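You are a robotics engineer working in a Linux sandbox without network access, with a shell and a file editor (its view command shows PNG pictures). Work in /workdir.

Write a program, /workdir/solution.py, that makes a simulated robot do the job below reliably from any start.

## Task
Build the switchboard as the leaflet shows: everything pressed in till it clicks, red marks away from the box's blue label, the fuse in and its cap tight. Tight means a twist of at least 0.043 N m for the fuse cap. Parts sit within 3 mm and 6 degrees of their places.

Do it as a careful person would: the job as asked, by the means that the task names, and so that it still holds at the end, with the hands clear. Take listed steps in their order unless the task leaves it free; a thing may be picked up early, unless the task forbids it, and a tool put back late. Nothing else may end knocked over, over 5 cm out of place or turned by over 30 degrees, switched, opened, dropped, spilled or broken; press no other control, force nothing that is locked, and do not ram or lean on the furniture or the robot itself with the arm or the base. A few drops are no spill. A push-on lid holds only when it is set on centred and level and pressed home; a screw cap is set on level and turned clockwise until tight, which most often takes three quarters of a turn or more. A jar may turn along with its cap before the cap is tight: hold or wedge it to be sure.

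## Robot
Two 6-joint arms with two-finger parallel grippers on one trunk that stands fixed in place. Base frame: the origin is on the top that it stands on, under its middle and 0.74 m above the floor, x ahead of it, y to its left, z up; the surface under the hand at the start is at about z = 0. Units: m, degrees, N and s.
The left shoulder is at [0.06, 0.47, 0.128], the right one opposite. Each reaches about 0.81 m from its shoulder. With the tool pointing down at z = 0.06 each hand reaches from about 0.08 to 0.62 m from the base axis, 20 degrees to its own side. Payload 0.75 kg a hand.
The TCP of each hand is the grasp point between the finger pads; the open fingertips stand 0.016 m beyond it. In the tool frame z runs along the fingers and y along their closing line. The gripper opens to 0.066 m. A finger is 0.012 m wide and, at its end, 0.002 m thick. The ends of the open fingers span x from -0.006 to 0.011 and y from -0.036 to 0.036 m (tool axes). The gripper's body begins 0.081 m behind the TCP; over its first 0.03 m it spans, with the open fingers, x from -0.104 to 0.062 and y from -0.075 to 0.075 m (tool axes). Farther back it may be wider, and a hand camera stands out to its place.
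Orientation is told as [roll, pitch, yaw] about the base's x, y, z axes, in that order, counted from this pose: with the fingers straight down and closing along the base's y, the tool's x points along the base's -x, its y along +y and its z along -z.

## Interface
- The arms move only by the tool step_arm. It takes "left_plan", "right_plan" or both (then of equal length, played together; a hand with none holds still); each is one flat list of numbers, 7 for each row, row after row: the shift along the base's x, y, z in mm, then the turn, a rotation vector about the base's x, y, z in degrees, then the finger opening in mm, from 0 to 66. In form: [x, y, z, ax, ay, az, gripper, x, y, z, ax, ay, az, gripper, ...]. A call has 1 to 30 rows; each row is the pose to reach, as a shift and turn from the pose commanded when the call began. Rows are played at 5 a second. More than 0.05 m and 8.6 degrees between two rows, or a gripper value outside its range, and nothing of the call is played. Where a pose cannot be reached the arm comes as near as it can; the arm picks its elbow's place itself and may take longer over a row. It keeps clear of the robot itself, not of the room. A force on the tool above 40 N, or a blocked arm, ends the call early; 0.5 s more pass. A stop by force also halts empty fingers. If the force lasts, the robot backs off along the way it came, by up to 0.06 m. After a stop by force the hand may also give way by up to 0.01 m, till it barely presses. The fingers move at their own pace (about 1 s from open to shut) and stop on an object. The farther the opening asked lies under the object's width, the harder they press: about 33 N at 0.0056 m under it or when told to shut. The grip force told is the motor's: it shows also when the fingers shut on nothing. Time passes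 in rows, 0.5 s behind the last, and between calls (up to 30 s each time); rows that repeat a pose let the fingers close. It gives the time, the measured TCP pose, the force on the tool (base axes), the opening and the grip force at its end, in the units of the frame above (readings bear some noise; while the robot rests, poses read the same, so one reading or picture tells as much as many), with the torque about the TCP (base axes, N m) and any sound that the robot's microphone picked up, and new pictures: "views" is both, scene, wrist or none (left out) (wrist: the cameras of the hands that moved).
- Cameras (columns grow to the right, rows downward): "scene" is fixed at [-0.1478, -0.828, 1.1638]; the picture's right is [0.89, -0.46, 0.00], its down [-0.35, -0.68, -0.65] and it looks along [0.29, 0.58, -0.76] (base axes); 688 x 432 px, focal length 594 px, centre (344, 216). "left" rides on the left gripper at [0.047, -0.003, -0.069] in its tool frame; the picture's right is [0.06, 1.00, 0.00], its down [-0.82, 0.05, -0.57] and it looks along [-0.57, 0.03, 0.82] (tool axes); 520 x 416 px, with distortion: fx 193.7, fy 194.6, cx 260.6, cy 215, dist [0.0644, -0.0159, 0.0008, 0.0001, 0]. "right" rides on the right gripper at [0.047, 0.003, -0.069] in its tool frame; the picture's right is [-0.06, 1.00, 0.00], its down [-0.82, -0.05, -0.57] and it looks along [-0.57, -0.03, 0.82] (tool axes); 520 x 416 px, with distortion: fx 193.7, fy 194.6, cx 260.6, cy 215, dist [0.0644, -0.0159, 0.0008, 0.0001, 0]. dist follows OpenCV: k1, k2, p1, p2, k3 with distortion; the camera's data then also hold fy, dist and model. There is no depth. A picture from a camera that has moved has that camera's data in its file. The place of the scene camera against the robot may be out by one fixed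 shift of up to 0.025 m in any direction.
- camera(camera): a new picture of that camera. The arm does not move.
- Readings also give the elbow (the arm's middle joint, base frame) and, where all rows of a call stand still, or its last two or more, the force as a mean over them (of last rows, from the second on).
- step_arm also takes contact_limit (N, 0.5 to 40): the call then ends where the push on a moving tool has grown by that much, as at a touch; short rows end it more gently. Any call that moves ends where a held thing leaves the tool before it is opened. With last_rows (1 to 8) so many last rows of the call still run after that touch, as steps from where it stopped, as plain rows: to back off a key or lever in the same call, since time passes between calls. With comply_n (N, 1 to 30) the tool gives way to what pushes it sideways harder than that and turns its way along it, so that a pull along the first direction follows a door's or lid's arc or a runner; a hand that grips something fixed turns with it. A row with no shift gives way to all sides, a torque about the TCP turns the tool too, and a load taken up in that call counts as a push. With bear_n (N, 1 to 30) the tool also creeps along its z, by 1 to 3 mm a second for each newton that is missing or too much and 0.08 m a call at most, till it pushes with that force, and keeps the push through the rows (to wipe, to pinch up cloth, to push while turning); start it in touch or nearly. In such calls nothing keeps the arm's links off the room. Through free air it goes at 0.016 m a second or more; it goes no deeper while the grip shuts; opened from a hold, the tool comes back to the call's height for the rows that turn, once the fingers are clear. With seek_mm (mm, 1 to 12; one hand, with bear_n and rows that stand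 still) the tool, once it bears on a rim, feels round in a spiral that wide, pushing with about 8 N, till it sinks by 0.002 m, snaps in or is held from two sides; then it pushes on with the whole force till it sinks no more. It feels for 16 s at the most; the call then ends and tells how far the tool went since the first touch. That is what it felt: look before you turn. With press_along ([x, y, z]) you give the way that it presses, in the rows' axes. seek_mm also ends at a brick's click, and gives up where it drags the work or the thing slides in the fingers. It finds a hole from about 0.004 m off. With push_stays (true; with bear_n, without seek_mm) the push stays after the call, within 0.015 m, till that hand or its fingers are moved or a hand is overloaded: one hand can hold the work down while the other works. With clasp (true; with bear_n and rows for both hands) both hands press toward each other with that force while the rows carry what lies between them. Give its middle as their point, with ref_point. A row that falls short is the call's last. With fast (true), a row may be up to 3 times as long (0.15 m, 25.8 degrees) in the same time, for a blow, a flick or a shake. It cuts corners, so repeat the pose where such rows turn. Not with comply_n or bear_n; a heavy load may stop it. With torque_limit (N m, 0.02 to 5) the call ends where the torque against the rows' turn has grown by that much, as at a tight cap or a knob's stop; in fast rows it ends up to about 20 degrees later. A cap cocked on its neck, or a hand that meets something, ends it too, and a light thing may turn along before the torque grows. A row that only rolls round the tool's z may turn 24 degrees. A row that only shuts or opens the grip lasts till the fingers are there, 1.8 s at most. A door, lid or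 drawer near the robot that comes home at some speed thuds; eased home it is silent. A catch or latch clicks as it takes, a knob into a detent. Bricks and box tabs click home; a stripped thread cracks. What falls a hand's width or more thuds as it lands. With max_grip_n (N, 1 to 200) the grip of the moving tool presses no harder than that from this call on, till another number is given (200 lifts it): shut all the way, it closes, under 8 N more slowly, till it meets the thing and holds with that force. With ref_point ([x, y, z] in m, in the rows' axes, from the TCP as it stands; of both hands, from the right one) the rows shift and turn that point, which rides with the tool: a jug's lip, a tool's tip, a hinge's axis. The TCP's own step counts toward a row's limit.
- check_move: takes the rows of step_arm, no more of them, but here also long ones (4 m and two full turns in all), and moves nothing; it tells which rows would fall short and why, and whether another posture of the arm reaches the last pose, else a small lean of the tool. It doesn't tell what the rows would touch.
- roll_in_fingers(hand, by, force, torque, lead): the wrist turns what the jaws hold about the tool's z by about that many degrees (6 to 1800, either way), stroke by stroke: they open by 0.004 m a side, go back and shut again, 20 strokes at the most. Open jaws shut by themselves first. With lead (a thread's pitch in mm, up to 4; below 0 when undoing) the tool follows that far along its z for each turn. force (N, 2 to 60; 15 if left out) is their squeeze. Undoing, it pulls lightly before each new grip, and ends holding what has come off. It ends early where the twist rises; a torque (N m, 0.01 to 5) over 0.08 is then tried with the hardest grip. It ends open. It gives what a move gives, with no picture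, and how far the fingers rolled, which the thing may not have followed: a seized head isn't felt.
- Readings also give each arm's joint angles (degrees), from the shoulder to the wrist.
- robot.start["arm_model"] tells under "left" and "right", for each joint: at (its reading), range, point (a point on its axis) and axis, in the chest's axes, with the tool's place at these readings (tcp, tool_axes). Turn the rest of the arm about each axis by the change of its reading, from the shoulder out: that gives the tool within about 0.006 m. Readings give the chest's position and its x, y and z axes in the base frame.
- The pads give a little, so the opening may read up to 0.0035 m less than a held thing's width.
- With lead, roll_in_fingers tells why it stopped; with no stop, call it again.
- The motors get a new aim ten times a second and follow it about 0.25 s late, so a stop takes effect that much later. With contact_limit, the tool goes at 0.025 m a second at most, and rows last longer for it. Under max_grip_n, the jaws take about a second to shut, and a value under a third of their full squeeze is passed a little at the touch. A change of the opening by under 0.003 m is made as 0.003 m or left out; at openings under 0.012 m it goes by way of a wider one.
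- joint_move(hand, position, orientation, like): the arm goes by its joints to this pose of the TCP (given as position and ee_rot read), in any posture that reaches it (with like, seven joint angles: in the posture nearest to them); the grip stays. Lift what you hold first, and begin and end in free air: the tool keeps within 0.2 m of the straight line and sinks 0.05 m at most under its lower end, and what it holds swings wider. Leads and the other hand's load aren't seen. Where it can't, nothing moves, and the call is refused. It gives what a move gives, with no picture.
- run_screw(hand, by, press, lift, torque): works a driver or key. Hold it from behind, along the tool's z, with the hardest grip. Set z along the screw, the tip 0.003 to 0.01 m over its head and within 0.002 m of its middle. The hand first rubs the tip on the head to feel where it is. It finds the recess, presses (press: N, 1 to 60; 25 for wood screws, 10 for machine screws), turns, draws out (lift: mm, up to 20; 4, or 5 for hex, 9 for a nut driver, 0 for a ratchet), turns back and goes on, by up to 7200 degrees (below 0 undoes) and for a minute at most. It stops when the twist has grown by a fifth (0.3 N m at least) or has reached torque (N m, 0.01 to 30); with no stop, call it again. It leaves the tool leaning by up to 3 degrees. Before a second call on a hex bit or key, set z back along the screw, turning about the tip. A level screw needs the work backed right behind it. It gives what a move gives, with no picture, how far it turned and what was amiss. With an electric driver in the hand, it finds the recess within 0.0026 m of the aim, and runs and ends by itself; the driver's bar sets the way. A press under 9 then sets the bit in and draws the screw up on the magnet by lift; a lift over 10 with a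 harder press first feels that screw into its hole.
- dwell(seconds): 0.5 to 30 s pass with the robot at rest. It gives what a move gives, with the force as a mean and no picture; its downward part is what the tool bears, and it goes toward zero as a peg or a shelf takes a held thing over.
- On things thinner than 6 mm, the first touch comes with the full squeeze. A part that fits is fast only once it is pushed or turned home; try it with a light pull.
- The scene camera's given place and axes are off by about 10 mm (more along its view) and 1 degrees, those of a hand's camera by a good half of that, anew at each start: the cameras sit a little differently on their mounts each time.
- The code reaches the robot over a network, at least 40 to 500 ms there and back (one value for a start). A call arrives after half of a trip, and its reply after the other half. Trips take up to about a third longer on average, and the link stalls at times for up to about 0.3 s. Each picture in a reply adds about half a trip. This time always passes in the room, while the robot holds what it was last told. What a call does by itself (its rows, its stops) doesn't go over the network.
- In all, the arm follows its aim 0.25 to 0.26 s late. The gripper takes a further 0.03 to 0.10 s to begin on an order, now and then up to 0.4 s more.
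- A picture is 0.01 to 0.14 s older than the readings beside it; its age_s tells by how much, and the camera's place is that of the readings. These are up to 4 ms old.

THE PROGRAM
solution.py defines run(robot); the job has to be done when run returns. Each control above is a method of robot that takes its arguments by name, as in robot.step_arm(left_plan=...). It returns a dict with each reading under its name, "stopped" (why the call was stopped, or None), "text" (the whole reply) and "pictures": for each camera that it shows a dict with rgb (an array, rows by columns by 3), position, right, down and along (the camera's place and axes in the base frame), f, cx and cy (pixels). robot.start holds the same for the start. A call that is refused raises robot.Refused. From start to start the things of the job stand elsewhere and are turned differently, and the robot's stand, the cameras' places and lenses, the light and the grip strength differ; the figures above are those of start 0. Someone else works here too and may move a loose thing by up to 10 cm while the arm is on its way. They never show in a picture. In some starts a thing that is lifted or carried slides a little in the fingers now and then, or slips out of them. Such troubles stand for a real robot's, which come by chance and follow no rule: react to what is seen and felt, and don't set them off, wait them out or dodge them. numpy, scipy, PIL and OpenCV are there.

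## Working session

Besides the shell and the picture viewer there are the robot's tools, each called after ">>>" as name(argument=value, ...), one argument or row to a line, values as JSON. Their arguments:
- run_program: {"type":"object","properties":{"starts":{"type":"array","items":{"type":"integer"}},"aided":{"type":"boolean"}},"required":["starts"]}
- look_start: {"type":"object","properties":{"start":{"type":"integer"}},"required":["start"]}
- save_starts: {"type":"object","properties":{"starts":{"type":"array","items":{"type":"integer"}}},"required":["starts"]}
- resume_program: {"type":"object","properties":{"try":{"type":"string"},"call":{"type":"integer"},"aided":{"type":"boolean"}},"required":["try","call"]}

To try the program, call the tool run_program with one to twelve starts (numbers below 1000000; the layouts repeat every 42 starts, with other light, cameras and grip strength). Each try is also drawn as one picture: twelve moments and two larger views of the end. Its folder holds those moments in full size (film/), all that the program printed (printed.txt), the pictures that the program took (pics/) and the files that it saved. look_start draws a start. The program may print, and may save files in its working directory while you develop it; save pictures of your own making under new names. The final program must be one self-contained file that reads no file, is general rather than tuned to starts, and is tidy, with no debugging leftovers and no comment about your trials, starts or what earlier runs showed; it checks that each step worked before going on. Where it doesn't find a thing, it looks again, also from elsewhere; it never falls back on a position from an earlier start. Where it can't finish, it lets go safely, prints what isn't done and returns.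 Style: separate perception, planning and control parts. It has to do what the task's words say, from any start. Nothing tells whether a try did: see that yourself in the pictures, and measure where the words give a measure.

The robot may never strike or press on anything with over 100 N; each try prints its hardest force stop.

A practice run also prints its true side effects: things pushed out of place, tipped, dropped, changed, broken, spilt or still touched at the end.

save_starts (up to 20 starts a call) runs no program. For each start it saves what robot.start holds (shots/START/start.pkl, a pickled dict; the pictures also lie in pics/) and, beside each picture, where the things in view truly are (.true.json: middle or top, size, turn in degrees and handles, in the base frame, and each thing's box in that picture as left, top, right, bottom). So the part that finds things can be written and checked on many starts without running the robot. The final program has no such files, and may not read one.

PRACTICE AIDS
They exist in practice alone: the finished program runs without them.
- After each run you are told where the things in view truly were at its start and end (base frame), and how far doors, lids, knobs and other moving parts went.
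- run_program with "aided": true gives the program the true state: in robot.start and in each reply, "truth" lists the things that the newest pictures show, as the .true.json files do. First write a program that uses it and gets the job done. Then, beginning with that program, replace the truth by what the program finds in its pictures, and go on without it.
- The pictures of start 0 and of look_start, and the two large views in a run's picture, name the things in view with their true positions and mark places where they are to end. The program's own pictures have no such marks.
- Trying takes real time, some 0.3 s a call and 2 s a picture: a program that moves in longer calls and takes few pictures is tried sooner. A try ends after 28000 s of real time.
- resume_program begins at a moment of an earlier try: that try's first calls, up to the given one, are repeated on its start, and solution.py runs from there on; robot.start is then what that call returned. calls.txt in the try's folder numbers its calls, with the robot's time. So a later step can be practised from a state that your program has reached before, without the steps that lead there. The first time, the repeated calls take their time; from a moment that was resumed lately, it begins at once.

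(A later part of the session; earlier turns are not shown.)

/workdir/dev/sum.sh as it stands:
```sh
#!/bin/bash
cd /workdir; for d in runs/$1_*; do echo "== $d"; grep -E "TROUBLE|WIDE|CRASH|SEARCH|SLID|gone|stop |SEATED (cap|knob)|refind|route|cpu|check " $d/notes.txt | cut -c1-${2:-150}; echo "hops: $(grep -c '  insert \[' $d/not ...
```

>>> run_program(
  starts=[249,300,301,303,305,307,309,311],
)

```text
start 249: the program ran to its end; ended at 1830 s after 977 calls; force stops 0; side effects: none; picture: runs/042_start249/film.png
truly, at the start (base frame, m): switchboard box middle [0.298, -0.012, 0.02], turned -171.0 degrees; cartridge fuse middle [0.329, -0.303, 0.021], turned -81.0 degrees; switch module middle [0.368, 0.134, 0.011], turned -6.0 degrees; socket module middle [0.452, -0.031, 0.016], turned 45.0 degrees; switch module middle [0.107, 0.145, 0.011], turned 50.0 degrees; socket module middle [0.22, -0.3, 0.016], turned -6.0 degrees; fuse holder module middle [0.445, 0.174, 0.011], turned -7.0 degrees; pilot light module middle [0.273, 0.199, 0.01], turned -38.0 degrees; switch module middle [0.295, 0.291, 0.011], turned 131.0 degrees; bell push module middle [0.109, 0.058, 0.01], turned 148.0 degrees; fan regulator module middle [0.09, -0.115, 0.021], turned -59.0 degrees; regulator knob middle [0.262, -0.36, 0.008], turned 119.0 degrees; fuse cap middle [0.591, -0.247, 0.009], turned -16.0 degrees; cover frame middle [0.51, 0.319, 0.004], turned 135.0 degrees; cover frame middle [0.422, -0.273, 0.004], turned -97.0 degrees; fuse block middle [0.329, -0.303, 0.008], turned -81.0 degrees
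truly, at the end (base frame, m): switchboard box middle [0.299, -0.015, 0.02], turned -171.0 degrees; switch module middle [0.36, -0.045, 0.036], turned -171.0 degrees; socket module middle [0.327, -0.05, 0.034], turned -171.0 degrees; switch module middle [0.293, -0.055, 0.035], turned -171.0 degrees; socket module middle [0.26, -0.06, 0.034], turned -171.0 degrees; fuse holder module middle [0.348, 0.033, 0.036], turned -172.0 degrees; pilot light module middle [0.326, 0.03, 0.034], turned 9.0 degrees; switch module middle [0.304, 0.026, 0.035], turned -171.0 degrees; bell push module middle [0.282, 0.023, 0.035], turned -171.0 degrees; fan regulator module middle [0.248, 0.017, 0.039], turned -171.0 degrees; regulator knob middle [0.248, 0.017, 0.058], turned -172.0 degrees; fuse cap middle [0.348, 0.033, 0.058], turned -30.0 degrees; cover frame middle [0.293, 0.024, 0.044], turned 9.0 degrees; cover frame middle [0.304, -0.053, 0.044], turned -172.0 degrees; wide lamp collar middle [0.26, 0.52, 0.006], turned -90.0 degrees; long lamp stem middle [0.26, 0.6, 0.04], turned -90.0 degrees

start 300: the program ran to its end; ended at 1699 s after 974 calls; force stops 0; side effects: none; picture: runs/042_start300/film.png
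truly, at the start (base frame, m): switchboard box middle [0.351, -0.047, 0.02], turned 73.0 degrees; cartridge fuse middle [0.431, -0.404, 0.021], turned -52.0 degrees; switch module middle [0.51, 0.029, 0.011], turned -55.0 degrees; socket module middle [0.344, -0.296, 0.016], turned 8.0 degrees; switch module middle [0.072, 0.117, 0.011], turned -159.0 degrees; socket module middle [0.508, -0.252, 0.016], turned 88.0 degrees; fuse holder module middle [0.334, 0.226, 0.011], turned -177.0 degrees; pilot light module middle [0.194, 0.317, 0.01], turned 161.0 degrees; switch module middle [0.149, 0.052, 0.011], turned 109.0 degrees; bell push module middle [0.312, 0.112, 0.01], turned 58.0 degrees; fan regulator module middle [0.387, -0.199, 0.021], turned 4.0 degrees; regulator knob middle [0.499, -0.151, 0.008], turned -35.0 degrees; fuse cap middle [0.188, -0.182, 0.009], turned -167.0 degrees; cover frame middle [0.489, 0.222, 0.004], turned -157.0 degrees; cover frame middle [0.305, -0.56, 0.004], turned -21.0 degrees; fuse block middle [0.431, -0.404, 0.008], turned -52.0 degrees
truly, at the end (base frame, m): switchboard box middle [0.351, -0.048, 0.02], turned 73.0 degrees; cartridge fuse middle [0.372, -0.113, 0.045], turned 158.0 degrees; switch module middle [0.317, -0.026, 0.035], turned 72.0 degrees; socket module middle [0.328, 0.007, 0.034], turned 73.0 degrees; switch module middle [0.385, -0.07, 0.035], turned 73.0 degrees; socket module middle [0.307, -0.058, 0.034], turned 72.0 degrees; fuse holder module middle [0.372, -0.113, 0.036], turned 73.0 degrees; pilot light module middle [0.378, -0.092, 0.034], turned -107.0 degrees; switch module middle [0.297, -0.09, 0.036], turned 72.0 degrees; bell push module middle [0.392, -0.049, 0.035], turned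 73.0 degrees; fan regulator module middle [0.402, -0.017, 0.039], turned 73.0 degrees; regulator knob middle [0.402, -0.017, 0.058], turned 72.0 degrees; fuse cap middle [0.372, -0.113, 0.058], turned 119.0 degrees; cover frame middle [0.389, -0.06, 0.044], turned -108.0 degrees; cover frame middle [0.314, -0.036, 0.044], turned 73.0 degrees; long lamp stem middle [0.26, 0.5, 0.04], turned -90.0 degrees

start 301: the program ran to its end; ended at 2122 s after 1055 calls; force stops 0; side effects: none; picture: runs/042_start301/film.png
truly, at the start (base frame, m): switchboard box middle [0.29, 0.08, 0.02], turned 103.0 degrees; cartridge fuse middle [0.269, -0.289, 0.021], turned -86.0 degrees; switch module middle [0.406, 0.294, 0.011], turned -167.0 degrees; socket module middle [0.099, -0.237, 0.016], turned 160.0 degrees; switch module middle [0.453, 0.031, 0.011], turned -88.0 degrees; socket module middle [0.117, 0.029, 0.016], turned -32.0 degrees; fuse holder module middle [0.098, 0.254, 0.011], turned 171.0 degrees; pilot light module middle [0.076, 0.131, 0.01], turned -38.0 degrees; switch module middle [0.208, 0.331, 0.011], turned -3.0 degrees; bell push module middle [0.259, 0.27, 0.01], turned 95.0 degrees; fan regulator module middle [0.197, -0.388, 0.021], turned 82.0 degrees; regulator knob middle [0.181, -0.094, 0.008], turned 168.0 degrees; fuse cap middle [0.448, -0.032, 0.009], turned 80.0 degrees; cover frame middle [0.332, 0.427, 0.004], turned 176.0 degrees; cover frame middle [0.529, -0.244, 0.004], turned 166.0 degrees; switchboard leaflet middle [0.606, 0.104, 0.133], turned -90.0 degrees
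truly, at the end (base frame, m): switchboard box middle [0.29, 0.083, 0.02], turned 102.0 degrees; switch module middle [0.331, 0.08, 0.035], turned 102.0 degrees; socket module middle [0.256, 0.053, 0.034], turned 102.0 degrees; switch module middle [0.263, 0.02, 0.035], turned 102.0 degrees; socket module middle [0.243, 0.119, 0.034], turned 101.0 degrees; fuse holder module middle [0.339, 0.036, 0.036], turned 101.0 degrees; pilot light module middle [0.335, 0.058, 0.035], turned -78.0 degrees; switch module middle [0.25, 0.086, 0.036], turned 102.0 degrees; bell push module middle [0.326, 0.102, 0.035], turned 101.0 degrees; fan regulator module middle [0.319, 0.135, 0.039], turned 102.0 degrees; regulator knob middle [0.319, 0.135, 0.058], turned 103.0 degrees; fuse cap middle [0.339, 0.036, 0.058], turned 130.0 degrees; cover frame middle [0.328, 0.091, 0.044], turned 101.0 degrees; cover frame middle [0.252, 0.075, 0.044], turned -78.0 degrees; lamp oil bowl middle [0.33, 0.565, 0.012], turned -90.0 degrees; wide lamp collar middle [0.21, 0.57, 0.006], turned -90.0 degrees

start 303: the program ran to its end; ended at 1951 s after 1068 calls; force stops 0; side effects: none; picture: runs/042_start303/film.png
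truly, at the start (base frame, m): switchboard box middle [0.27, -0.032, 0.02], turned 105.0 degrees; cartridge fuse middle [0.286, -0.326, 0.021], turned -111.0 degrees; switch module middle [0.427, -0.026, 0.011], turned -58.0 degrees; socket module middle [0.098, -0.21, 0.016], turned 173.0 degrees; switch module middle [0.035, 0.112, 0.011], turned -16.0 degrees; socket module middle [0.224, -0.446, 0.016], turned 21.0 degrees; fuse holder module middle [0.047, 0.193, 0.011], turned -92.0 degrees; pilot light module middle [0.468, 0.045, 0.01], turned 159.0 degrees; switch module middle [0.11, 0.02, 0.011], turned -103.0 degrees; bell push module middle [0.334, 0.22, 0.01], turned 118.0 degrees; fan regulator module middle [0.423, -0.165, 0.021], turned 67.0 degrees; regulator knob middle [0.226, -0.306, 0.008], turned 85.0 degrees; fuse cap middle [0.191, -0.22, 0.009], turned 90.0 degrees; cover frame middle [0.51, 0.271, 0.004], turned 4.0 degrees; cover frame middle [0.414, -0.388, 0.004], turned 144.0 degrees; fuse block middle [0.286, -0.326, 0.008], turned -111.0 degrees
truly, at the end (base frame, m): switchboard box middle [0.271, -0.033, 0.02], turned 105.0 degrees; cartridge fuse middle [0.322, -0.077, 0.045], turned -77.0 degrees; switch module middle [0.247, -0.097, 0.035], turned 104.0 degrees; socket module middle [0.239, -0.064, 0.034], turned 104.0 degrees; switch module middle [0.311, -0.034, 0.036], turned 104.0 degrees; socket module middle [0.222, 0.001, 0.034], turned 104.0 degrees; fuse holder module middle [0.322, -0.078, 0.036], turned -76.0 degrees; pilot light module middle [0.316, -0.056, 0.034], turned 105.0 degrees; switch module middle [0.23, -0.032, 0.035], turned 105.0 degrees; bell push module middle [0.305, -0.012, 0.035], turned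 105.0 degrees; fan regulator module middle [0.297, 0.021, 0.039], turned 105.0 degrees; regulator knob middle [0.297, 0.021, 0.058], turned 105.0 degrees; fuse cap middle [0.322, -0.078, 0.058], turned 44.0 degrees; cover frame middle [0.233, -0.043, 0.044], turned -75.0 degrees; cover frame middle [0.308, -0.023, 0.044], turned -76.0 degrees; lamp oil bowl middle [0.33, 0.465, 0.012], turned -90.0 degrees

start 305: the program ran to its end; ended at 2065 s after 1097 calls; force stops 0; side effects: none; picture: runs/042_start305/film.png
truly, at the start (base frame, m): switchboard box middle [0.357, 0.025, 0.02], turned 176.0 degrees; cartridge fuse middle [0.265, -0.239, 0.021], turned -126.0 degrees; switch module middle [0.327, 0.169, 0.011], turned -9.0 degrees; socket module middle [0.138, -0.052, 0.016], turned 64.0 degrees; switch module middle [0.205, 0.376, 0.011], turned 102.0 degrees; socket module middle [0.119, -0.178, 0.016], turned 136.0 degrees; fuse holder module middle [0.5, 0.01, 0.011], turned 62.0 degrees; pilot light module middle [0.41, 0.19, 0.01], turned 93.0 degrees; switch module middle [0.511, 0.138, 0.011], turned -96.0 degrees; bell push module middle [0.453, 0.253, 0.01], turned 33.0 degrees; fan regulator module middle [0.287, -0.137, 0.021], turned -86.0 degrees; regulator knob middle [0.259, 0.244, 0.008], turned 75.0 degrees; fuse cap middle [0.437, -0.318, 0.009], turned 132.0 degrees; cover frame middle [0.401, 0.378, 0.004], turned 97.0 degrees; cover frame middle [0.464, -0.168, 0.004], turned -67.0 degrees; fuse block middle [0.265, -0.239, 0.008], turned -126.0 degrees
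truly, at the end (base frame, m): switchboard box middle [0.359, 0.025, 0.02], turned 176.0 degrees; switch module middle [0.412, -0.018, 0.035], turned 176.0 degrees; socket module middle [0.378, -0.015, 0.034], turned 176.0 degrees; switch module middle [0.345, -0.013, 0.036], turned 176.0 degrees; socket module middle [0.311, -0.011, 0.034], turned 176.0 degrees; fuse holder module middle [0.417, 0.061, 0.036], turned -4.0 degrees; pilot light module middle [0.395, 0.062, 0.034], turned 176.0 degrees; switch module middle [0.372, 0.063, 0.035], turned 176.0 degrees; bell push module middle [0.35, 0.065, 0.035], turned 176.0 degrees; fan regulator module middle [0.316, 0.067, 0.039], turned 176.0 degrees; regulator knob middle [0.316, 0.067, 0.058], turned 175.0 degrees; fuse cap middle [0.417, 0.06, 0.058], turned -4.0 degrees; cover frame middle [0.361, 0.064, 0.044], turned -4.0 degrees; cover frame middle [0.356, -0.014, 0.044], turned -4.0 degrees; wide lamp collar middle [0.26, 0.57, 0.006], turned -90.0 degrees; lamp oil bowl middle [0.38, 0.565, 0.012], turned -90.0 degrees

start 307: the program ran to its end; ended at 2326 s after 1151 calls; force stops 0; side effects: none; picture: runs/042_start307/film.png
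truly, at the start (base frame, m): switchboard box middle [0.416, 0.099, 0.02], turned -15.0 degrees; cartridge fuse middle [0.376, -0.28, 0.021], turned -117.0 degrees; switch module middle [0.39, 0.245, 0.011], turned -136.0 degrees; socket module middle [0.466, -0.08, 0.016], turned -129.0 degrees; switch module middle [0.159, 0.251, 0.011], turned 22.0 degrees; socket module middle [0.221, -0.301, 0.016], turned 155.0 degrees; fuse holder module middle [0.374, 0.347, 0.011], turned 76.0 degrees; pilot light module middle [0.23, 0.249, 0.01], turned -171.0 degrees; switch module middle [0.263, 0.003, 0.011], turned 134.0 degrees; bell push module middle [0.226, 0.431, 0.01], turned 170.0 degrees; fan regulator module middle [0.373, -0.185, 0.021], turned 98.0 degrees; regulator knob middle [0.341, -0.114, 0.008], turned 51.0 degrees; fuse cap middle [0.348, -0.365, 0.009], turned 158.0 degrees; cover frame middle [0.496, 0.362, 0.004], turned 68.0 degrees; cover frame middle [0.474, -0.252, 0.004], turned -90.0 degrees; fuse block middle [0.376, -0.28, 0.008], turned -117.0 degrees
truly, at the end (base frame, m): switchboard box middle [0.417, 0.098, 0.02], turned -17.0 degrees; switch module middle [0.374, 0.152, 0.035], turned -17.0 degrees; socket module middle [0.406, 0.142, 0.034], turned -17.0 degrees; switch module middle [0.395, 0.064, 0.036], turned -17.0 degrees; socket module middle [0.471, 0.123, 0.034], turned -17.0 degrees; fuse holder module middle [0.352, 0.077, 0.036], turned 163.0 degrees; pilot light module middle [0.373, 0.071, 0.034], turned 163.0 degrees; switch module middle [0.439, 0.132, 0.035], turned -17.0 degrees; bell push module middle [0.416, 0.058, 0.035], turned -17.0 degrees; fan regulator module middle [0.448, 0.048, 0.039], turned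 -17.0 degrees; regulator knob middle [0.448, 0.048, 0.058], turned -17.0 degrees; fuse cap middle [0.352, 0.077, 0.058], turned 26.0 degrees; cover frame middle [0.405, 0.061, 0.044], turned 163.0 degrees; cover frame middle [0.428, 0.135, 0.044], turned -17.0 degrees; wide lamp collar middle [0.26, 0.52, 0.006], turned -90.0 degrees; long lamp stem middle [0.26, 0.6, 0.04], turned -90.0 degrees

start 309: the program ran to its end; ended at 2157 s after 1050 calls; force stops 0; side effects: none; picture: runs/042_start309/film.png
truly, at the start (base frame, m): switchboard box middle [0.278, -0.103, 0.02], turned 94.0 degrees; cartridge fuse middle [0.394, -0.4, 0.021], turned -119.0 degrees; switch module middle [0.466, 0.087, 0.011], turned 60.0 degrees; socket module middle [0.109, -0.106, 0.016], turned 0.0 degrees; switch module middle [0.147, -0.046, 0.011], turned 178.0 degrees; socket module middle [0.416, -0.204, 0.016], turned 160.0 degrees; fuse holder module middle [0.336, 0.26, 0.011], turned 149.0 degrees; pilot light module middle [0.126, 0.168, 0.01], turned 154.0 degrees; switch module middle [0.386, 0.039, 0.011], turned -55.0 degrees; bell push module middle [0.204, 0.157, 0.01], turned 33.0 degrees; fan regulator module middle [0.299, -0.34, 0.021], turned -108.0 degrees; regulator knob middle [0.419, -0.089, 0.008], turned 137.0 degrees; fuse cap middle [0.221, -0.448, 0.009], turned -18.0 degrees; cover frame middle [0.462, 0.215, 0.004], turned -71.0 degrees; cover frame middle [0.134, -0.283, 0.004], turned -85.0 degrees; fuse block middle [0.394, -0.4, 0.008], turned -119.0 degrees
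truly, at the end (base frame, m): switchboard box middle [0.27, -0.187, 0.02], turned 92.0 degrees; cartridge fuse middle [0.311, -0.241, 0.045], turned 90.0 degrees; switch module middle [0.309, -0.196, 0.036], turned 92.0 degrees; socket module middle [0.232, -0.211, 0.034], turned 92.0 degrees; switch module middle [0.233, -0.244, 0.035], turned 92.0 degrees; socket module middle [0.229, -0.143, 0.034], turned 92.0 degrees; fuse holder module middle [0.31, -0.241, 0.036], turned 92.0 degrees; pilot light module middle [0.309, -0.219, 0.034], turned 92.0 degrees; switch module middle [0.23, -0.177, 0.036], turned 92.0 degrees; bell push module middle [0.308, -0.174, 0.035], turned 92.0 degrees; fan regulator module middle [0.307, -0.14, 0.039], turned 92.0 degrees; regulator knob middle [0.307, -0.14, 0.058], turned 91.0 degrees; fuse cap middle [0.311, -0.241, 0.058], turned -170.0 degrees; cover frame middle [0.309, -0.185, 0.044], turned -88.0 degrees; cover frame middle [0.231, -0.188, 0.044], turned -88.0 degrees; long lamp stem middle [0.21, 0.5, 0.04], turned -90.0 degrees

start 311: the program ran to its end; ended at 1814 s after 1014 calls; force stops 0; side effects: none; picture: runs/042_start311/film.png
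truly, at the start (base frame, m): switchboard box middle [0.216, 0.007, 0.02], turned 145.0 degrees; cartridge fuse middle [0.262, -0.338, 0.021], turned -90.0 degrees; switch module middle [0.275, 0.196, 0.011], turned 169.0 degrees; socket module middle [0.532, -0.354, 0.016], turned -157.0 degrees; switch module middle [0.471, 0.333, 0.011], turned 33.0 degrees; socket module middle [0.487, -0.076, 0.016], turned -14.0 degrees; fuse holder module middle [0.398, -0.13, 0.011], turned -64.0 degrees; pilot light module middle [0.214, 0.286, 0.01], turned 30.0 degrees; switch module middle [0.351, 0.27, 0.011], turned 41.0 degrees; bell push module middle [0.514, 0.031, 0.01], turned 139.0 degrees; fan regulator module middle [0.291, -0.272, 0.021], turned 109.0 degrees; regulator knob middle [0.327, -0.204, 0.008], turned -102.0 degrees; fuse cap middle [0.132, -0.186, 0.009], turned -82.0 degrees; cover frame middle [0.445, 0.152, 0.004], turned -34.0 degrees; cover frame middle [0.508, -0.196, 0.004], turned -92.0 degrees; fuse block middle [0.262, -0.338, 0.008], turned -90.0 degrees
truly, at the end (base frame, m): switchboard box middle [0.217, 0.007, 0.02], turned 145.0 degrees; switch module middle [0.241, -0.057, 0.035], turned 145.0 degrees; socket module middle [0.213, -0.038, 0.034], turned 145.0 degrees; switch module middle [0.186, -0.019, 0.035], turned 145.0 degrees; socket module middle [0.158, 0.001, 0.034], turned 144.0 degrees; fuse holder module middle [0.286, 0.006, 0.036], turned 145.0 degrees; pilot light module middle [0.267, 0.019, 0.034], turned 145.0 degrees; switch module middle [0.249, 0.032, 0.036], turned 145.0 degrees; bell push module middle [0.23, 0.045, 0.035], turned 145.0 degrees; fan regulator module middle [0.203, 0.064, 0.039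], turned 145.0 degrees; regulator knob middle [0.203, 0.064, 0.058], turned 144.0 degrees; fuse cap middle [0.286, 0.006, 0.058], turned 60.0 degrees; cover frame middle [0.195, -0.025, 0.044], turned -35.0 degrees; cover frame middle [0.24, 0.039, 0.044], turned -35.0 degrees; wide lamp collar middle [0.26, 0.52, 0.006], turned -90.0 degrees; long lamp stem middle [0.26, 0.6, 0.04], turned -90.0 degrees
```

```bash
cd /workdir; dev/sum.sh 042 170 | grep -v "route\|check "
```

```text
== runs/042_start249
[749 p167]   SEATED knob knob True [ 0.05 -0.08 -0.91  0.    0.16 -0.1 ]
[974 p193]   SEATED cap 728 [ 0.07  0.02 -0.39  0.02  0.14  0.  ]
[977 p193] cpu 112.39
hops: 14 fails: 1
== runs/042_start300
[192 p55]   gone switch [522.09  20.59   9.01]
[192 p55] TROUBLE the switch is not where or what it seemed
[742 p167]    SLID knob False 0.86 0.96 [ 0.03 -0.04 -0.78 -0.45 -3.91  0.06]
[757 p169]   SEATED knob knob True [-0.15  0.08 -0.6   0.07 -0.23 -0.28]
[971 p194]   SEATED cap 728 [-0.03  0.09 -0.32 -0.05 -0.    0.  ]
[974 p194] cpu 120.09
hops: 14 fails: 10
== runs/042_start301
[147 p48]   gone socket [127.05  27.73  -0.25]
[147 p48] TROUBLE the socket is not where or what it seemed
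[411 p102]    SLID pilot light False 0.79 0.93 [ 0.19  0.15 -0.07  0.4   0.43  0.18]
[812 p176]   SEATED knob knob True [ 0.14  0.   -0.87  0.09  0.24  0.02]
[869 p190]    WIDE right False 4 [-0.01 -0.46 -6.64 -0.2  -0.29 -0.15] [-0.    0.35  0.61  0.31 -0.78  0.  ]
[1053 p204]   SEATED cap 744 [ 0.13 -0.16 -0.69  0.09  0.1  -0.  ]
[1055 p204] cpu 120.02
hops: 14 fails: 10
== runs/042_start303
[146 p45]    WIDE right True 4 [ 0.57  0.32  6.17 -0.55  0.62  0.02] [ 0.   -0.77 -0.12 -0.    0.05 -0.  ]
[239 p61]    SLID switch False 0.67 0.91 [ 1.02  0.41 -1.76 -0.51 -0.22  0.04]
[244 p62]    SLID switch False 0.60 1.00 [-0.28 -0.21  2.25  0.8   0.08 -0.03]
[351 p80] stop left left hand out of reach, approached as far as the arm can: row 1 (row 1: the arm would meet the robot's body; short by 0.013 m and 1.0 degrees)
[351 p80] TROUBLE the hand could not get down to the fuse holder
[760 p158] stop right stopped in row 6 (right hand): the held thing left the tool; the commanded pose is now the measured one
[760 p158] TROUBLE the frame slipped out of the fingers
[760 p158]   SEARCH frame [ 415.2  -347.61    0.  ] [[523.0, -181.0, 18.0], [426.0, -22.0, 17.0], [511.0, 36.0, 15.0], [424.0, -412.0, 12.0], [25.0, 115.0, 22.0], [518.0,
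[865 p177]   SEATED knob knob True [-0.22  0.17 -1.47  0.05 -0.5   0.06]
[1065 p198]   SEATED cap 728 [-0.08 -0.02 -0.23  0.04 -0.09 -0.  ]
[1068 p198] cpu 121.65
hops: 14 fails: 12
== runs/042_start305
[205 p55]   gone switch [516.48 115.58   9.  ]
[205 p55] TROUBLE the switch is not where or what it seemed
[206 p55]    WIDE left True 4 [-0.68  0.93  7.56 -0.81 -0.47 -0.11] [-0.01 -0.51 -0.51 -0.    0.08 -0.09]
[206 p55]   SEARCH switch [516.48 115.58   0.  ] [[-43.0, 185.0, 12.0], [145.0, -47.0, 22.0], [-40.0, -240.0, 22.0], [325.0, 168.0, 22.0], [-43.0, 102.0, 12.0], [519.0, 1
[304 p77]    SLID socket False 0.02 0.80 [ 0.31 -0.07 -3.79 -0.04 -0.59 -0.02]
[338 p81]    WIDE right False 4 [-2.78 -0.55 -5.94  0.13 -0.42 -0.3 ] [ 0.03  0.29  0.59  0.04 -0.44  0.25]
[398 p93]    WIDE left True 4 [ 1.82 -0.63 -7.11 -0.63  0.67 -0.36] [ 0.14  0.66  0.17  0.07  0.09 -0.19]
[493 p112]    WIDE left True 4 [ 0.29  0.3  -9.36 -0.87  0.79  0.19] [-0.01  0.98  0.08  0.    0.11  0.2 ]
[494 p113]    SLID pilot light False 0.43 0.96 [-0.49 -0.15 -6.32 -0.32  1.19  0.11]
[772 p168] stop left stopped in row 12 (left hand): the held thing left the tool; the commanded pose is now the measured one
[772 p168] TROUBLE the frame slipped out of the fingers
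[772 p168]   SEARCH frame [393.8  109.38   0.  ] [[-36.0, 178.0, 12.0], [572.0, -135.0, 18.0], [414.0, 182.0, 19.0], [542.0, 197.0, 19.0], [445.0, -154.0, 11.0], [458.0, 
[782 p171] stop left stopped in row 6 (left hand): the held thing left the tool; the commanded pose is now the measured one
[782 p171] TROUBLE the frame slipped out of the fingers
[783 p171]   SEARCH frame [464.83 158.71   0.  ] [[-36.0, 178.0, 12.0], [570.0, 196.0, 15.0], [572.0, -135.0, 18.0], [414.0, 182.0, 19.0], [445.0, -154.0, 11.0], [458.0, 
[820 p179] TROUBLE the knob is not clearly seen
[823 p180] TROUBLE the knob is not clearly seen
[824 p180]   SEARCH knob [268.48 243.34  -0.  ] [[570.0, 200.0, 14.0], [-36.0, 178.0, 12.0], [572.0, -135.0, 18.0], [414.0, 182.0, 19.0], [445.0, -154.0, 11.0], [458.0, 2
[854 p187]   SEATED knob knob True [ 0.2   0.02 -0.69  0.22  0.21  0.05]
[1095 p214]   SEATED cap 728 [ 0.   -0.   -0.63 -0.02  0.01 -0.  ]
[1097 p214] cpu 126.22
hops: 14 fails: 8
== runs/042_start307
[105 p37]    SLID switch False 0.61 0.97 [-2.6   0.47 -0.25  0.98  4.22 -0.35]
[482 p109]    SLID pilot light False 0.76 0.89 [ 0.56 -0.02 -0.53 -0.14  1.41  0.4 ]
[660 p141]    SLID bell push False 0.21 0.97 [-2.25  0.35 -2.76  0.87  3.02 -0.83]
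[904 p186]   SEATED knob knob True [-0.02 -0.02 -1.82  0.02 -0.04 -0.08]
[1149 p216]   SEATED cap 728 [ 0.08 -0.01 -0.59  0.03  0.05  0.  ]
[1151 p216] cpu 127.94
hops: 14 fails: 4
== runs/042_start309
[140 p48]   refind 0.78 [-79.54  11.4   -0.01  -0.01   0.01  -1.49]
[140 p48] TROUBLE the box had moved
[828 p179]    SLID knob False 0.83 0.95 [ 0.07  0.01 -0.34  1.93  0.88 -0.69]
[845 p181]   SEATED knob knob True [ 0.04  0.03 -0.23  0.07  0.34 -0.29]
[1047 p203]   SEATED cap 728 [ 0.02 -0.03 -0.16 -0.15 -0.08 -0.  ]
[1050 p203] cpu 126.30
hops: 14 fails: 12
== runs/042_start311
[114 p39]   gone switch [120.59 100.04  -0.04]
[114 p39] TROUBLE the switch is not where or what it seemed
[115 p39]   SEARCH switch [120.59 100.04  -0.  ] [[-78.0, -177.0, 12.0], [615.0, -111.0, 22.0], [351.0, 265.0, 22.0], [450.0, 179.0, 22.0], [406.0, 474.0, 12.0], [-49.0, 
[303 p76]    WIDE right True 4 [-2.04  1.95  6.49 -0.3  -0.16 -0.2 ] [ 0.    0.58 -2.36  0.03  1.43  0.  ]
[651 p147] stop right heard: thud | stopped in row 18 (right hand): the held thing left the tool; the commanded pose is now the measured one
[651 p147] TROUBLE the frame slipped out of the fingers
[651 p147]   SEARCH frame [ 429.41 -152.79    0.  ] [[398.0, 474.0, 12.0], [581.0, 234.0, 22.0], [107.0, 157.0, 20.0], [247.0, 107.0, 12.0], [576.0, -7.0, 19.0], [563.0, 
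[668 p151] stop left stopped in row 15 (left hand): the held thing left the tool; the commanded pose is now the measured one
[668 p151] TROUBLE the frame slipped out of the fingers
[668 p151]   SEARCH frame [233.3  -14.14   0.  ] [[398.0, 474.0, 12.0], [581.0, 234.0, 22.0], [600.0, -170.0, 22.0], [107.0, 157.0, 20.0], [441.0, 148.0, 11.0], [247.0, 1
[808 p178]   SEATED knob knob True [-0.06  0.13 -1.19 -0.1  -0.2  -0.22]
[1012 p200]   SEATED cap 728 [ 0.03  0.05 -1.15  0.01  0.02 -0.  ]
[1014 p200] cpu 136.89
hops: 14 fails: 7
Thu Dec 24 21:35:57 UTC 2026
```

```bash
cd /workdir; grep -H "slipped out" runs/0[2-4]*/notes.txt | sed 's/\/notes.txt//' | cut -c1-110 | tail -60
```

```text
runs/033_start117:[108 p40] TROUBLE the switch slipped out of the fingers
runs/033_start117:[389 p110] TROUBLE the fuse holder slipped out of the fingers
runs/033_start138:[551 p140] TROUBLE the bell push slipped out of the fingers
runs/033_start138:[650 p163] TROUBLE the fuse holder slipped out of the fingers
runs/034_start175:[494 p118] TROUBLE the switch slipped out of the fingers
runs/034_start201:[852 p179] TROUBLE the frame slipped out of the fingers
runs/036_start164:[133 p14] TROUBLE the switch slipped out of the fingers
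runs/036_start164:[782 p186] TROUBLE the socket slipped out of the fingers
runs/037_start10:[357 p93] TROUBLE the frame slipped out of the fingers
runs/037_start4:[236 p64] TROUBLE the switch slipped out of the fingers
runs/038_start10:[732 p169] TROUBLE the frame slipped out of the fingers
runs/038_start10:[835 p188] TROUBLE the frame slipped out of the fingers
runs/038_start10:[872 p198] TROUBLE the frame slipped out of the fingers
runs/038_start10:[951 p215] TROUBLE the knob slipped out of the fingers
runs/038_start10:[1391 p316] TROUBLE the fuse cap slipped out of the fingers
runs/038_start16:[675 p145] TROUBLE the bell push slipped out of the fingers
runs/038_start16:[870 p185] TROUBLE the frame slipped out of the fingers
runs/038_start3:[228 p60] TROUBLE the switch slipped out of the fingers
runs/038_start3:[304 p75] TROUBLE the socket slipped out of the fingers
runs/038_start3:[596 p130] TROUBLE the switch slipped out of the fingers
runs/038_start5:[100 p35] TROUBLE the switch slipped out of the fingers
runs/038_start5:[189 p55] TROUBLE the socket slipped out of the fingers
runs/038_start5:[851 p193] TROUBLE the knob slipped out of the fingers
runs/038_start5:[919 p210] TROUBLE the fuse slipped out of the fingers
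runs/038_start5:[964 p221] TROUBLE the fuse cap slipped out of the fingers
runs/038_start8:[100 p35] TROUBLE the switch slipped out of the fingers
runs/038_start8:[804 p172] TROUBLE the frame slipped out of the fingers
runs/038_start8:[859 p183] TROUBLE the knob slipped out of the fingers
runs/038_start8:[984 p214] TROUBLE the fuse cap slipped out of the fingers
runs/039_start219:[99 p36] TROUBLE the switch slipped out of the fingers
runs/039_start219:[383 p89] TROUBLE the fuse holder slipped out of the fingers
runs/039_start219:[803 p173] TROUBLE the frame slipped out of the fingers
runs/039_start219:[828 p180] TROUBLE the frame slipped out of the fingers
runs/039_start230:[243 p68] TROUBLE the switch slipped out of the fingers
runs/039_start235:[97 p35] TROUBLE the switch slipped out of the fingers
runs/039_start235:[707 p156] TROUBLE the switch slipped out of the fingers
runs/039_start235:[740 p163] TROUBLE the fuse holder slipped out of the fingers
runs/039_start235:[893 p191] TROUBLE the bell push slipped out of the fingers
runs/041_start247:[433 p101] TROUBLE the pilot light slipped out of the fingers
runs/041_start251:[364 p93] TROUBLE the fuse holder slipped out of the fingers
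runs/042_start303:[760 p158] TROUBLE the frame slipped out of the fingers
runs/042_start305:[772 p168] TROUBLE the frame slipped out of the fingers
runs/042_start305:[782 p171] TROUBLE the frame slipped out of the fingers
runs/042_start311:[651 p147] TROUBLE the frame slipped out of the fingers
runs/042_start311:[668 p151] TROUBLE the frame slipped out of the fingers
```

```bash
cd /workdir; for r in 042_start303:752 042_start305:760 042_start311:640; do d=${r%:*}; n=${r#*:}; echo == $d; awk -v n=$n -F'[][ ]' '$2>=n && $2<n+40' runs/$d/notes.txt | grep -v "route\|check\|SEARCH" | cut -c1-190; done
```

```text
== 042_start303
[753 p156]    mark -9.08 -9.12
[753 p156]   take frame 16 True [ 0.16  0.34  0.04  0.   -0.02 -0.05]
[755 p157]    mark -9.22 -9.24
[755 p157]   take frame 0 True [ 0.15  0.36  0.06  0.03 -0.03 -0.05]
[757 p157]   grip [-0.48 -0.28  0.02] opening 57.40 58.60
[759 p158]    mark -7.64 -7.60
[759 p158]   held [-0.96 -0.04  0.4  -0.04 -0.18  0.09]
[759 p158]   plan frame 0.00 [('r', 1, 0, 0.0)] 1 1
[760 p158] stop right stopped in row 6 (right hand): the held thing left the tool; the commanded pose is now the measured one
[760 p158] TROUBLE the frame slipped out of the fingers
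[763 p159]    mark 0.64 0.78
[763 p159]   adopt? frame True [ 418. -364.    6.] score 1.00 in 0.93 around 0.87 shown 1.00 0
[763 p159]   plan frame 7.00 [('l', 0, 0, 0.0), ('l', 1, 0, 0.0)] 2 2
[767 p160]   take frame 16 True [-0.04  0.35  0.12 -0.06 -0.02 -0.03]
[769 p161]   take frame 0 True [-0.06  0.41  0.17 -0.15  0.01 -0.04]
[771 p161]   grip [-0.67  0.37 -0.96] opening 57.40 58.60
[773 p162]   held [-1.06  0.19 -1.67  0.6  -0.18  0.02]
[773 p162]   plan frame 0.74 [('l', 1, 0, 0.7)] 1 1
[777 p164]   align [-0.47  0.72  2.59  0.04  0.09  0.1 ] [ 0.12  0.17  0.57 -0.01 -0.09 -0.  ] True
[784 p164]    borne 1.15 [ 0.2 -1.6  8.8]
[786 p164]    bear 8 [ 1.2 -4.  13.1] [-0.19 -0.19  1.01]
[787 p164]    bear 10 [ 0.6 -2.8 14.7] [-0.19 -0.19  1.01]
[788 p164]   insert [0. 0. 0.] [ 0.3  -0.18  1.29 -0.12 -0.43 -0.01]
[788 p164]   inserted [ 0.3  -0.18  1.29 -0.12 -0.43 -0.01]
[789 p164]    bear 10 [-0.1  0.8 10.4] [-0.3   0.11  1.02]
[790 p164]    bear 15 [-0.2  0.7 15.5] [-0.3   0.21  0.92]
[791 p164]    bear 20 [-0.6 -1.5 19.6] [-0.39  0.21  0.82]
== 042_start305
[764 p166]   take frame 16 True [-0.07  0.02  0.06  0.   -0.01  0.01]
[766 p167]   take frame 0 True [-0.07 -0.    0.06  0.01 -0.03  0.  ]
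[768 p167]   grip [-0.16  0.25 -0.76] opening 57.50 58.60
[770 p168]   held [-0.35  0.11 -0.56  0.04 -0.2  -0.03]
[770 p168]   plan frame 0.00 [('l', 1, 0, 0.0)] 1 1
[772 p168] stop left stopped in row 12 (left hand): the held thing left the tool; the commanded pose is now the measured one
[772 p168] TROUBLE the frame slipped out of the fingers
[774 p169]   adopt? frame True [409. 147.   5.] score 0.99 in 0.93 around 0.68 shown 1.00 0
[774 p169]   plan frame 10.03 [('l', 0, 7, 0.1), ('l', 1, 7, 0.4)] 2 2
[777 p170]   take frame 16 True [ 0.18  0.09  0.03  0.03 -0.1  -0.03]
[779 p171]   take frame 0 True [ 0.2   0.2   0.09  0.03 -0.08 -0.06]
[781 p171]   grip [ 0.37 -0.38  1.15] opening 57.50 58.60
[782 p171] stop left stopped in row 6 (left hand): the held thing left the tool; the commanded pose is now the measured one
[782 p171] TROUBLE the frame slipped out of the fingers
[785 p172]   adopt? frame True [413. 148.   6.] score 1.00 in 0.88 around 1.00 shown 0.60 0
[785 p172]   plan frame 9.86 [('l', 0, 7, 1.2), ('l', 1, 7, 0.4)] 2 2
[787 p173]   take frame 16 True [-0.12  0.04  0.08 -0.03 -0.01  0.11]
[789 p174]   take frame 0 True [-0.2   0.06  0.19  0.01 -0.07  0.14]
[791 p174]   grip [ 0.17 -0.05 -0.37] opening 57.50 58.60
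[793 p175]   held [ 0.17  0.02 -0.11 -0.13 -0.01  0.02]
[793 p175]   plan frame 0.40 [('l', 1, 7, 0.4)] 1 1
[798 p177]   align [-1.43 -0.33  0.04  0.24 -0.1   0.14] [-0.14  0.3  -0.17  0.13  0.06 -0.03] True
== 042_start311
[641 p145]   take frame 16 True [ 0.17 -0.15 -0.01  0.01 -0.01  0.  ]
[643 p146]   take frame 0 True [ 0.19 -0.18 -0.02  0.02  0.   -0.01]
[646 p146]   grip [ 0.24  0.93 -0.23] opening 57.40 58.60
[648 p147]   held [ 0.21 -0.08  0.07 -0.02 -0.08  0.16]
[649 p147]   plan frame 0.00 [('r', 1, 0, 0.0)] 1 1
[651 p147]     heard heard: thud | stopped in row 18 (right hand): the held thing left the tool; the commanded pose is now the measured one
[651 p147] stop right heard: thud | stopped in row 18 (right hand): the held thing left the tool; the commanded pose is now the measured one
[651 p147] TROUBLE the frame slipped out of the fingers
[653 p148]   adopt? frame True [ 437. -155.    6.] score 1.00 in 0.98 around 0.80 shown 1.00 0
[654 p148]   plan frame 7.00 [('l', 0, 0, 0.0), ('l', 1, 0, 0.0)] 2 2
[658 p149]   take frame 16 True [0.07 0.02 0.05 0.02 0.01 0.  ]
[660 p150]   take frame 0 True [0.11 0.02 0.07 0.02 0.03 0.  ]
[663 p150]   grip [-0.62 -0.11  0.63] opening 57.40 58.60
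[665 p151]   held [-0.47  0.2   0.94  0.45 -0.19 -0.07]
[666 p151]   plan frame 0.00 [('l', 1, 0, 0.0)] 1 1
[668 p151] stop left stopped in row 15 (left hand): the held thing left the tool; the commanded pose is now the measured one
[668 p151] TROUBLE the frame slipped out of the fingers
```

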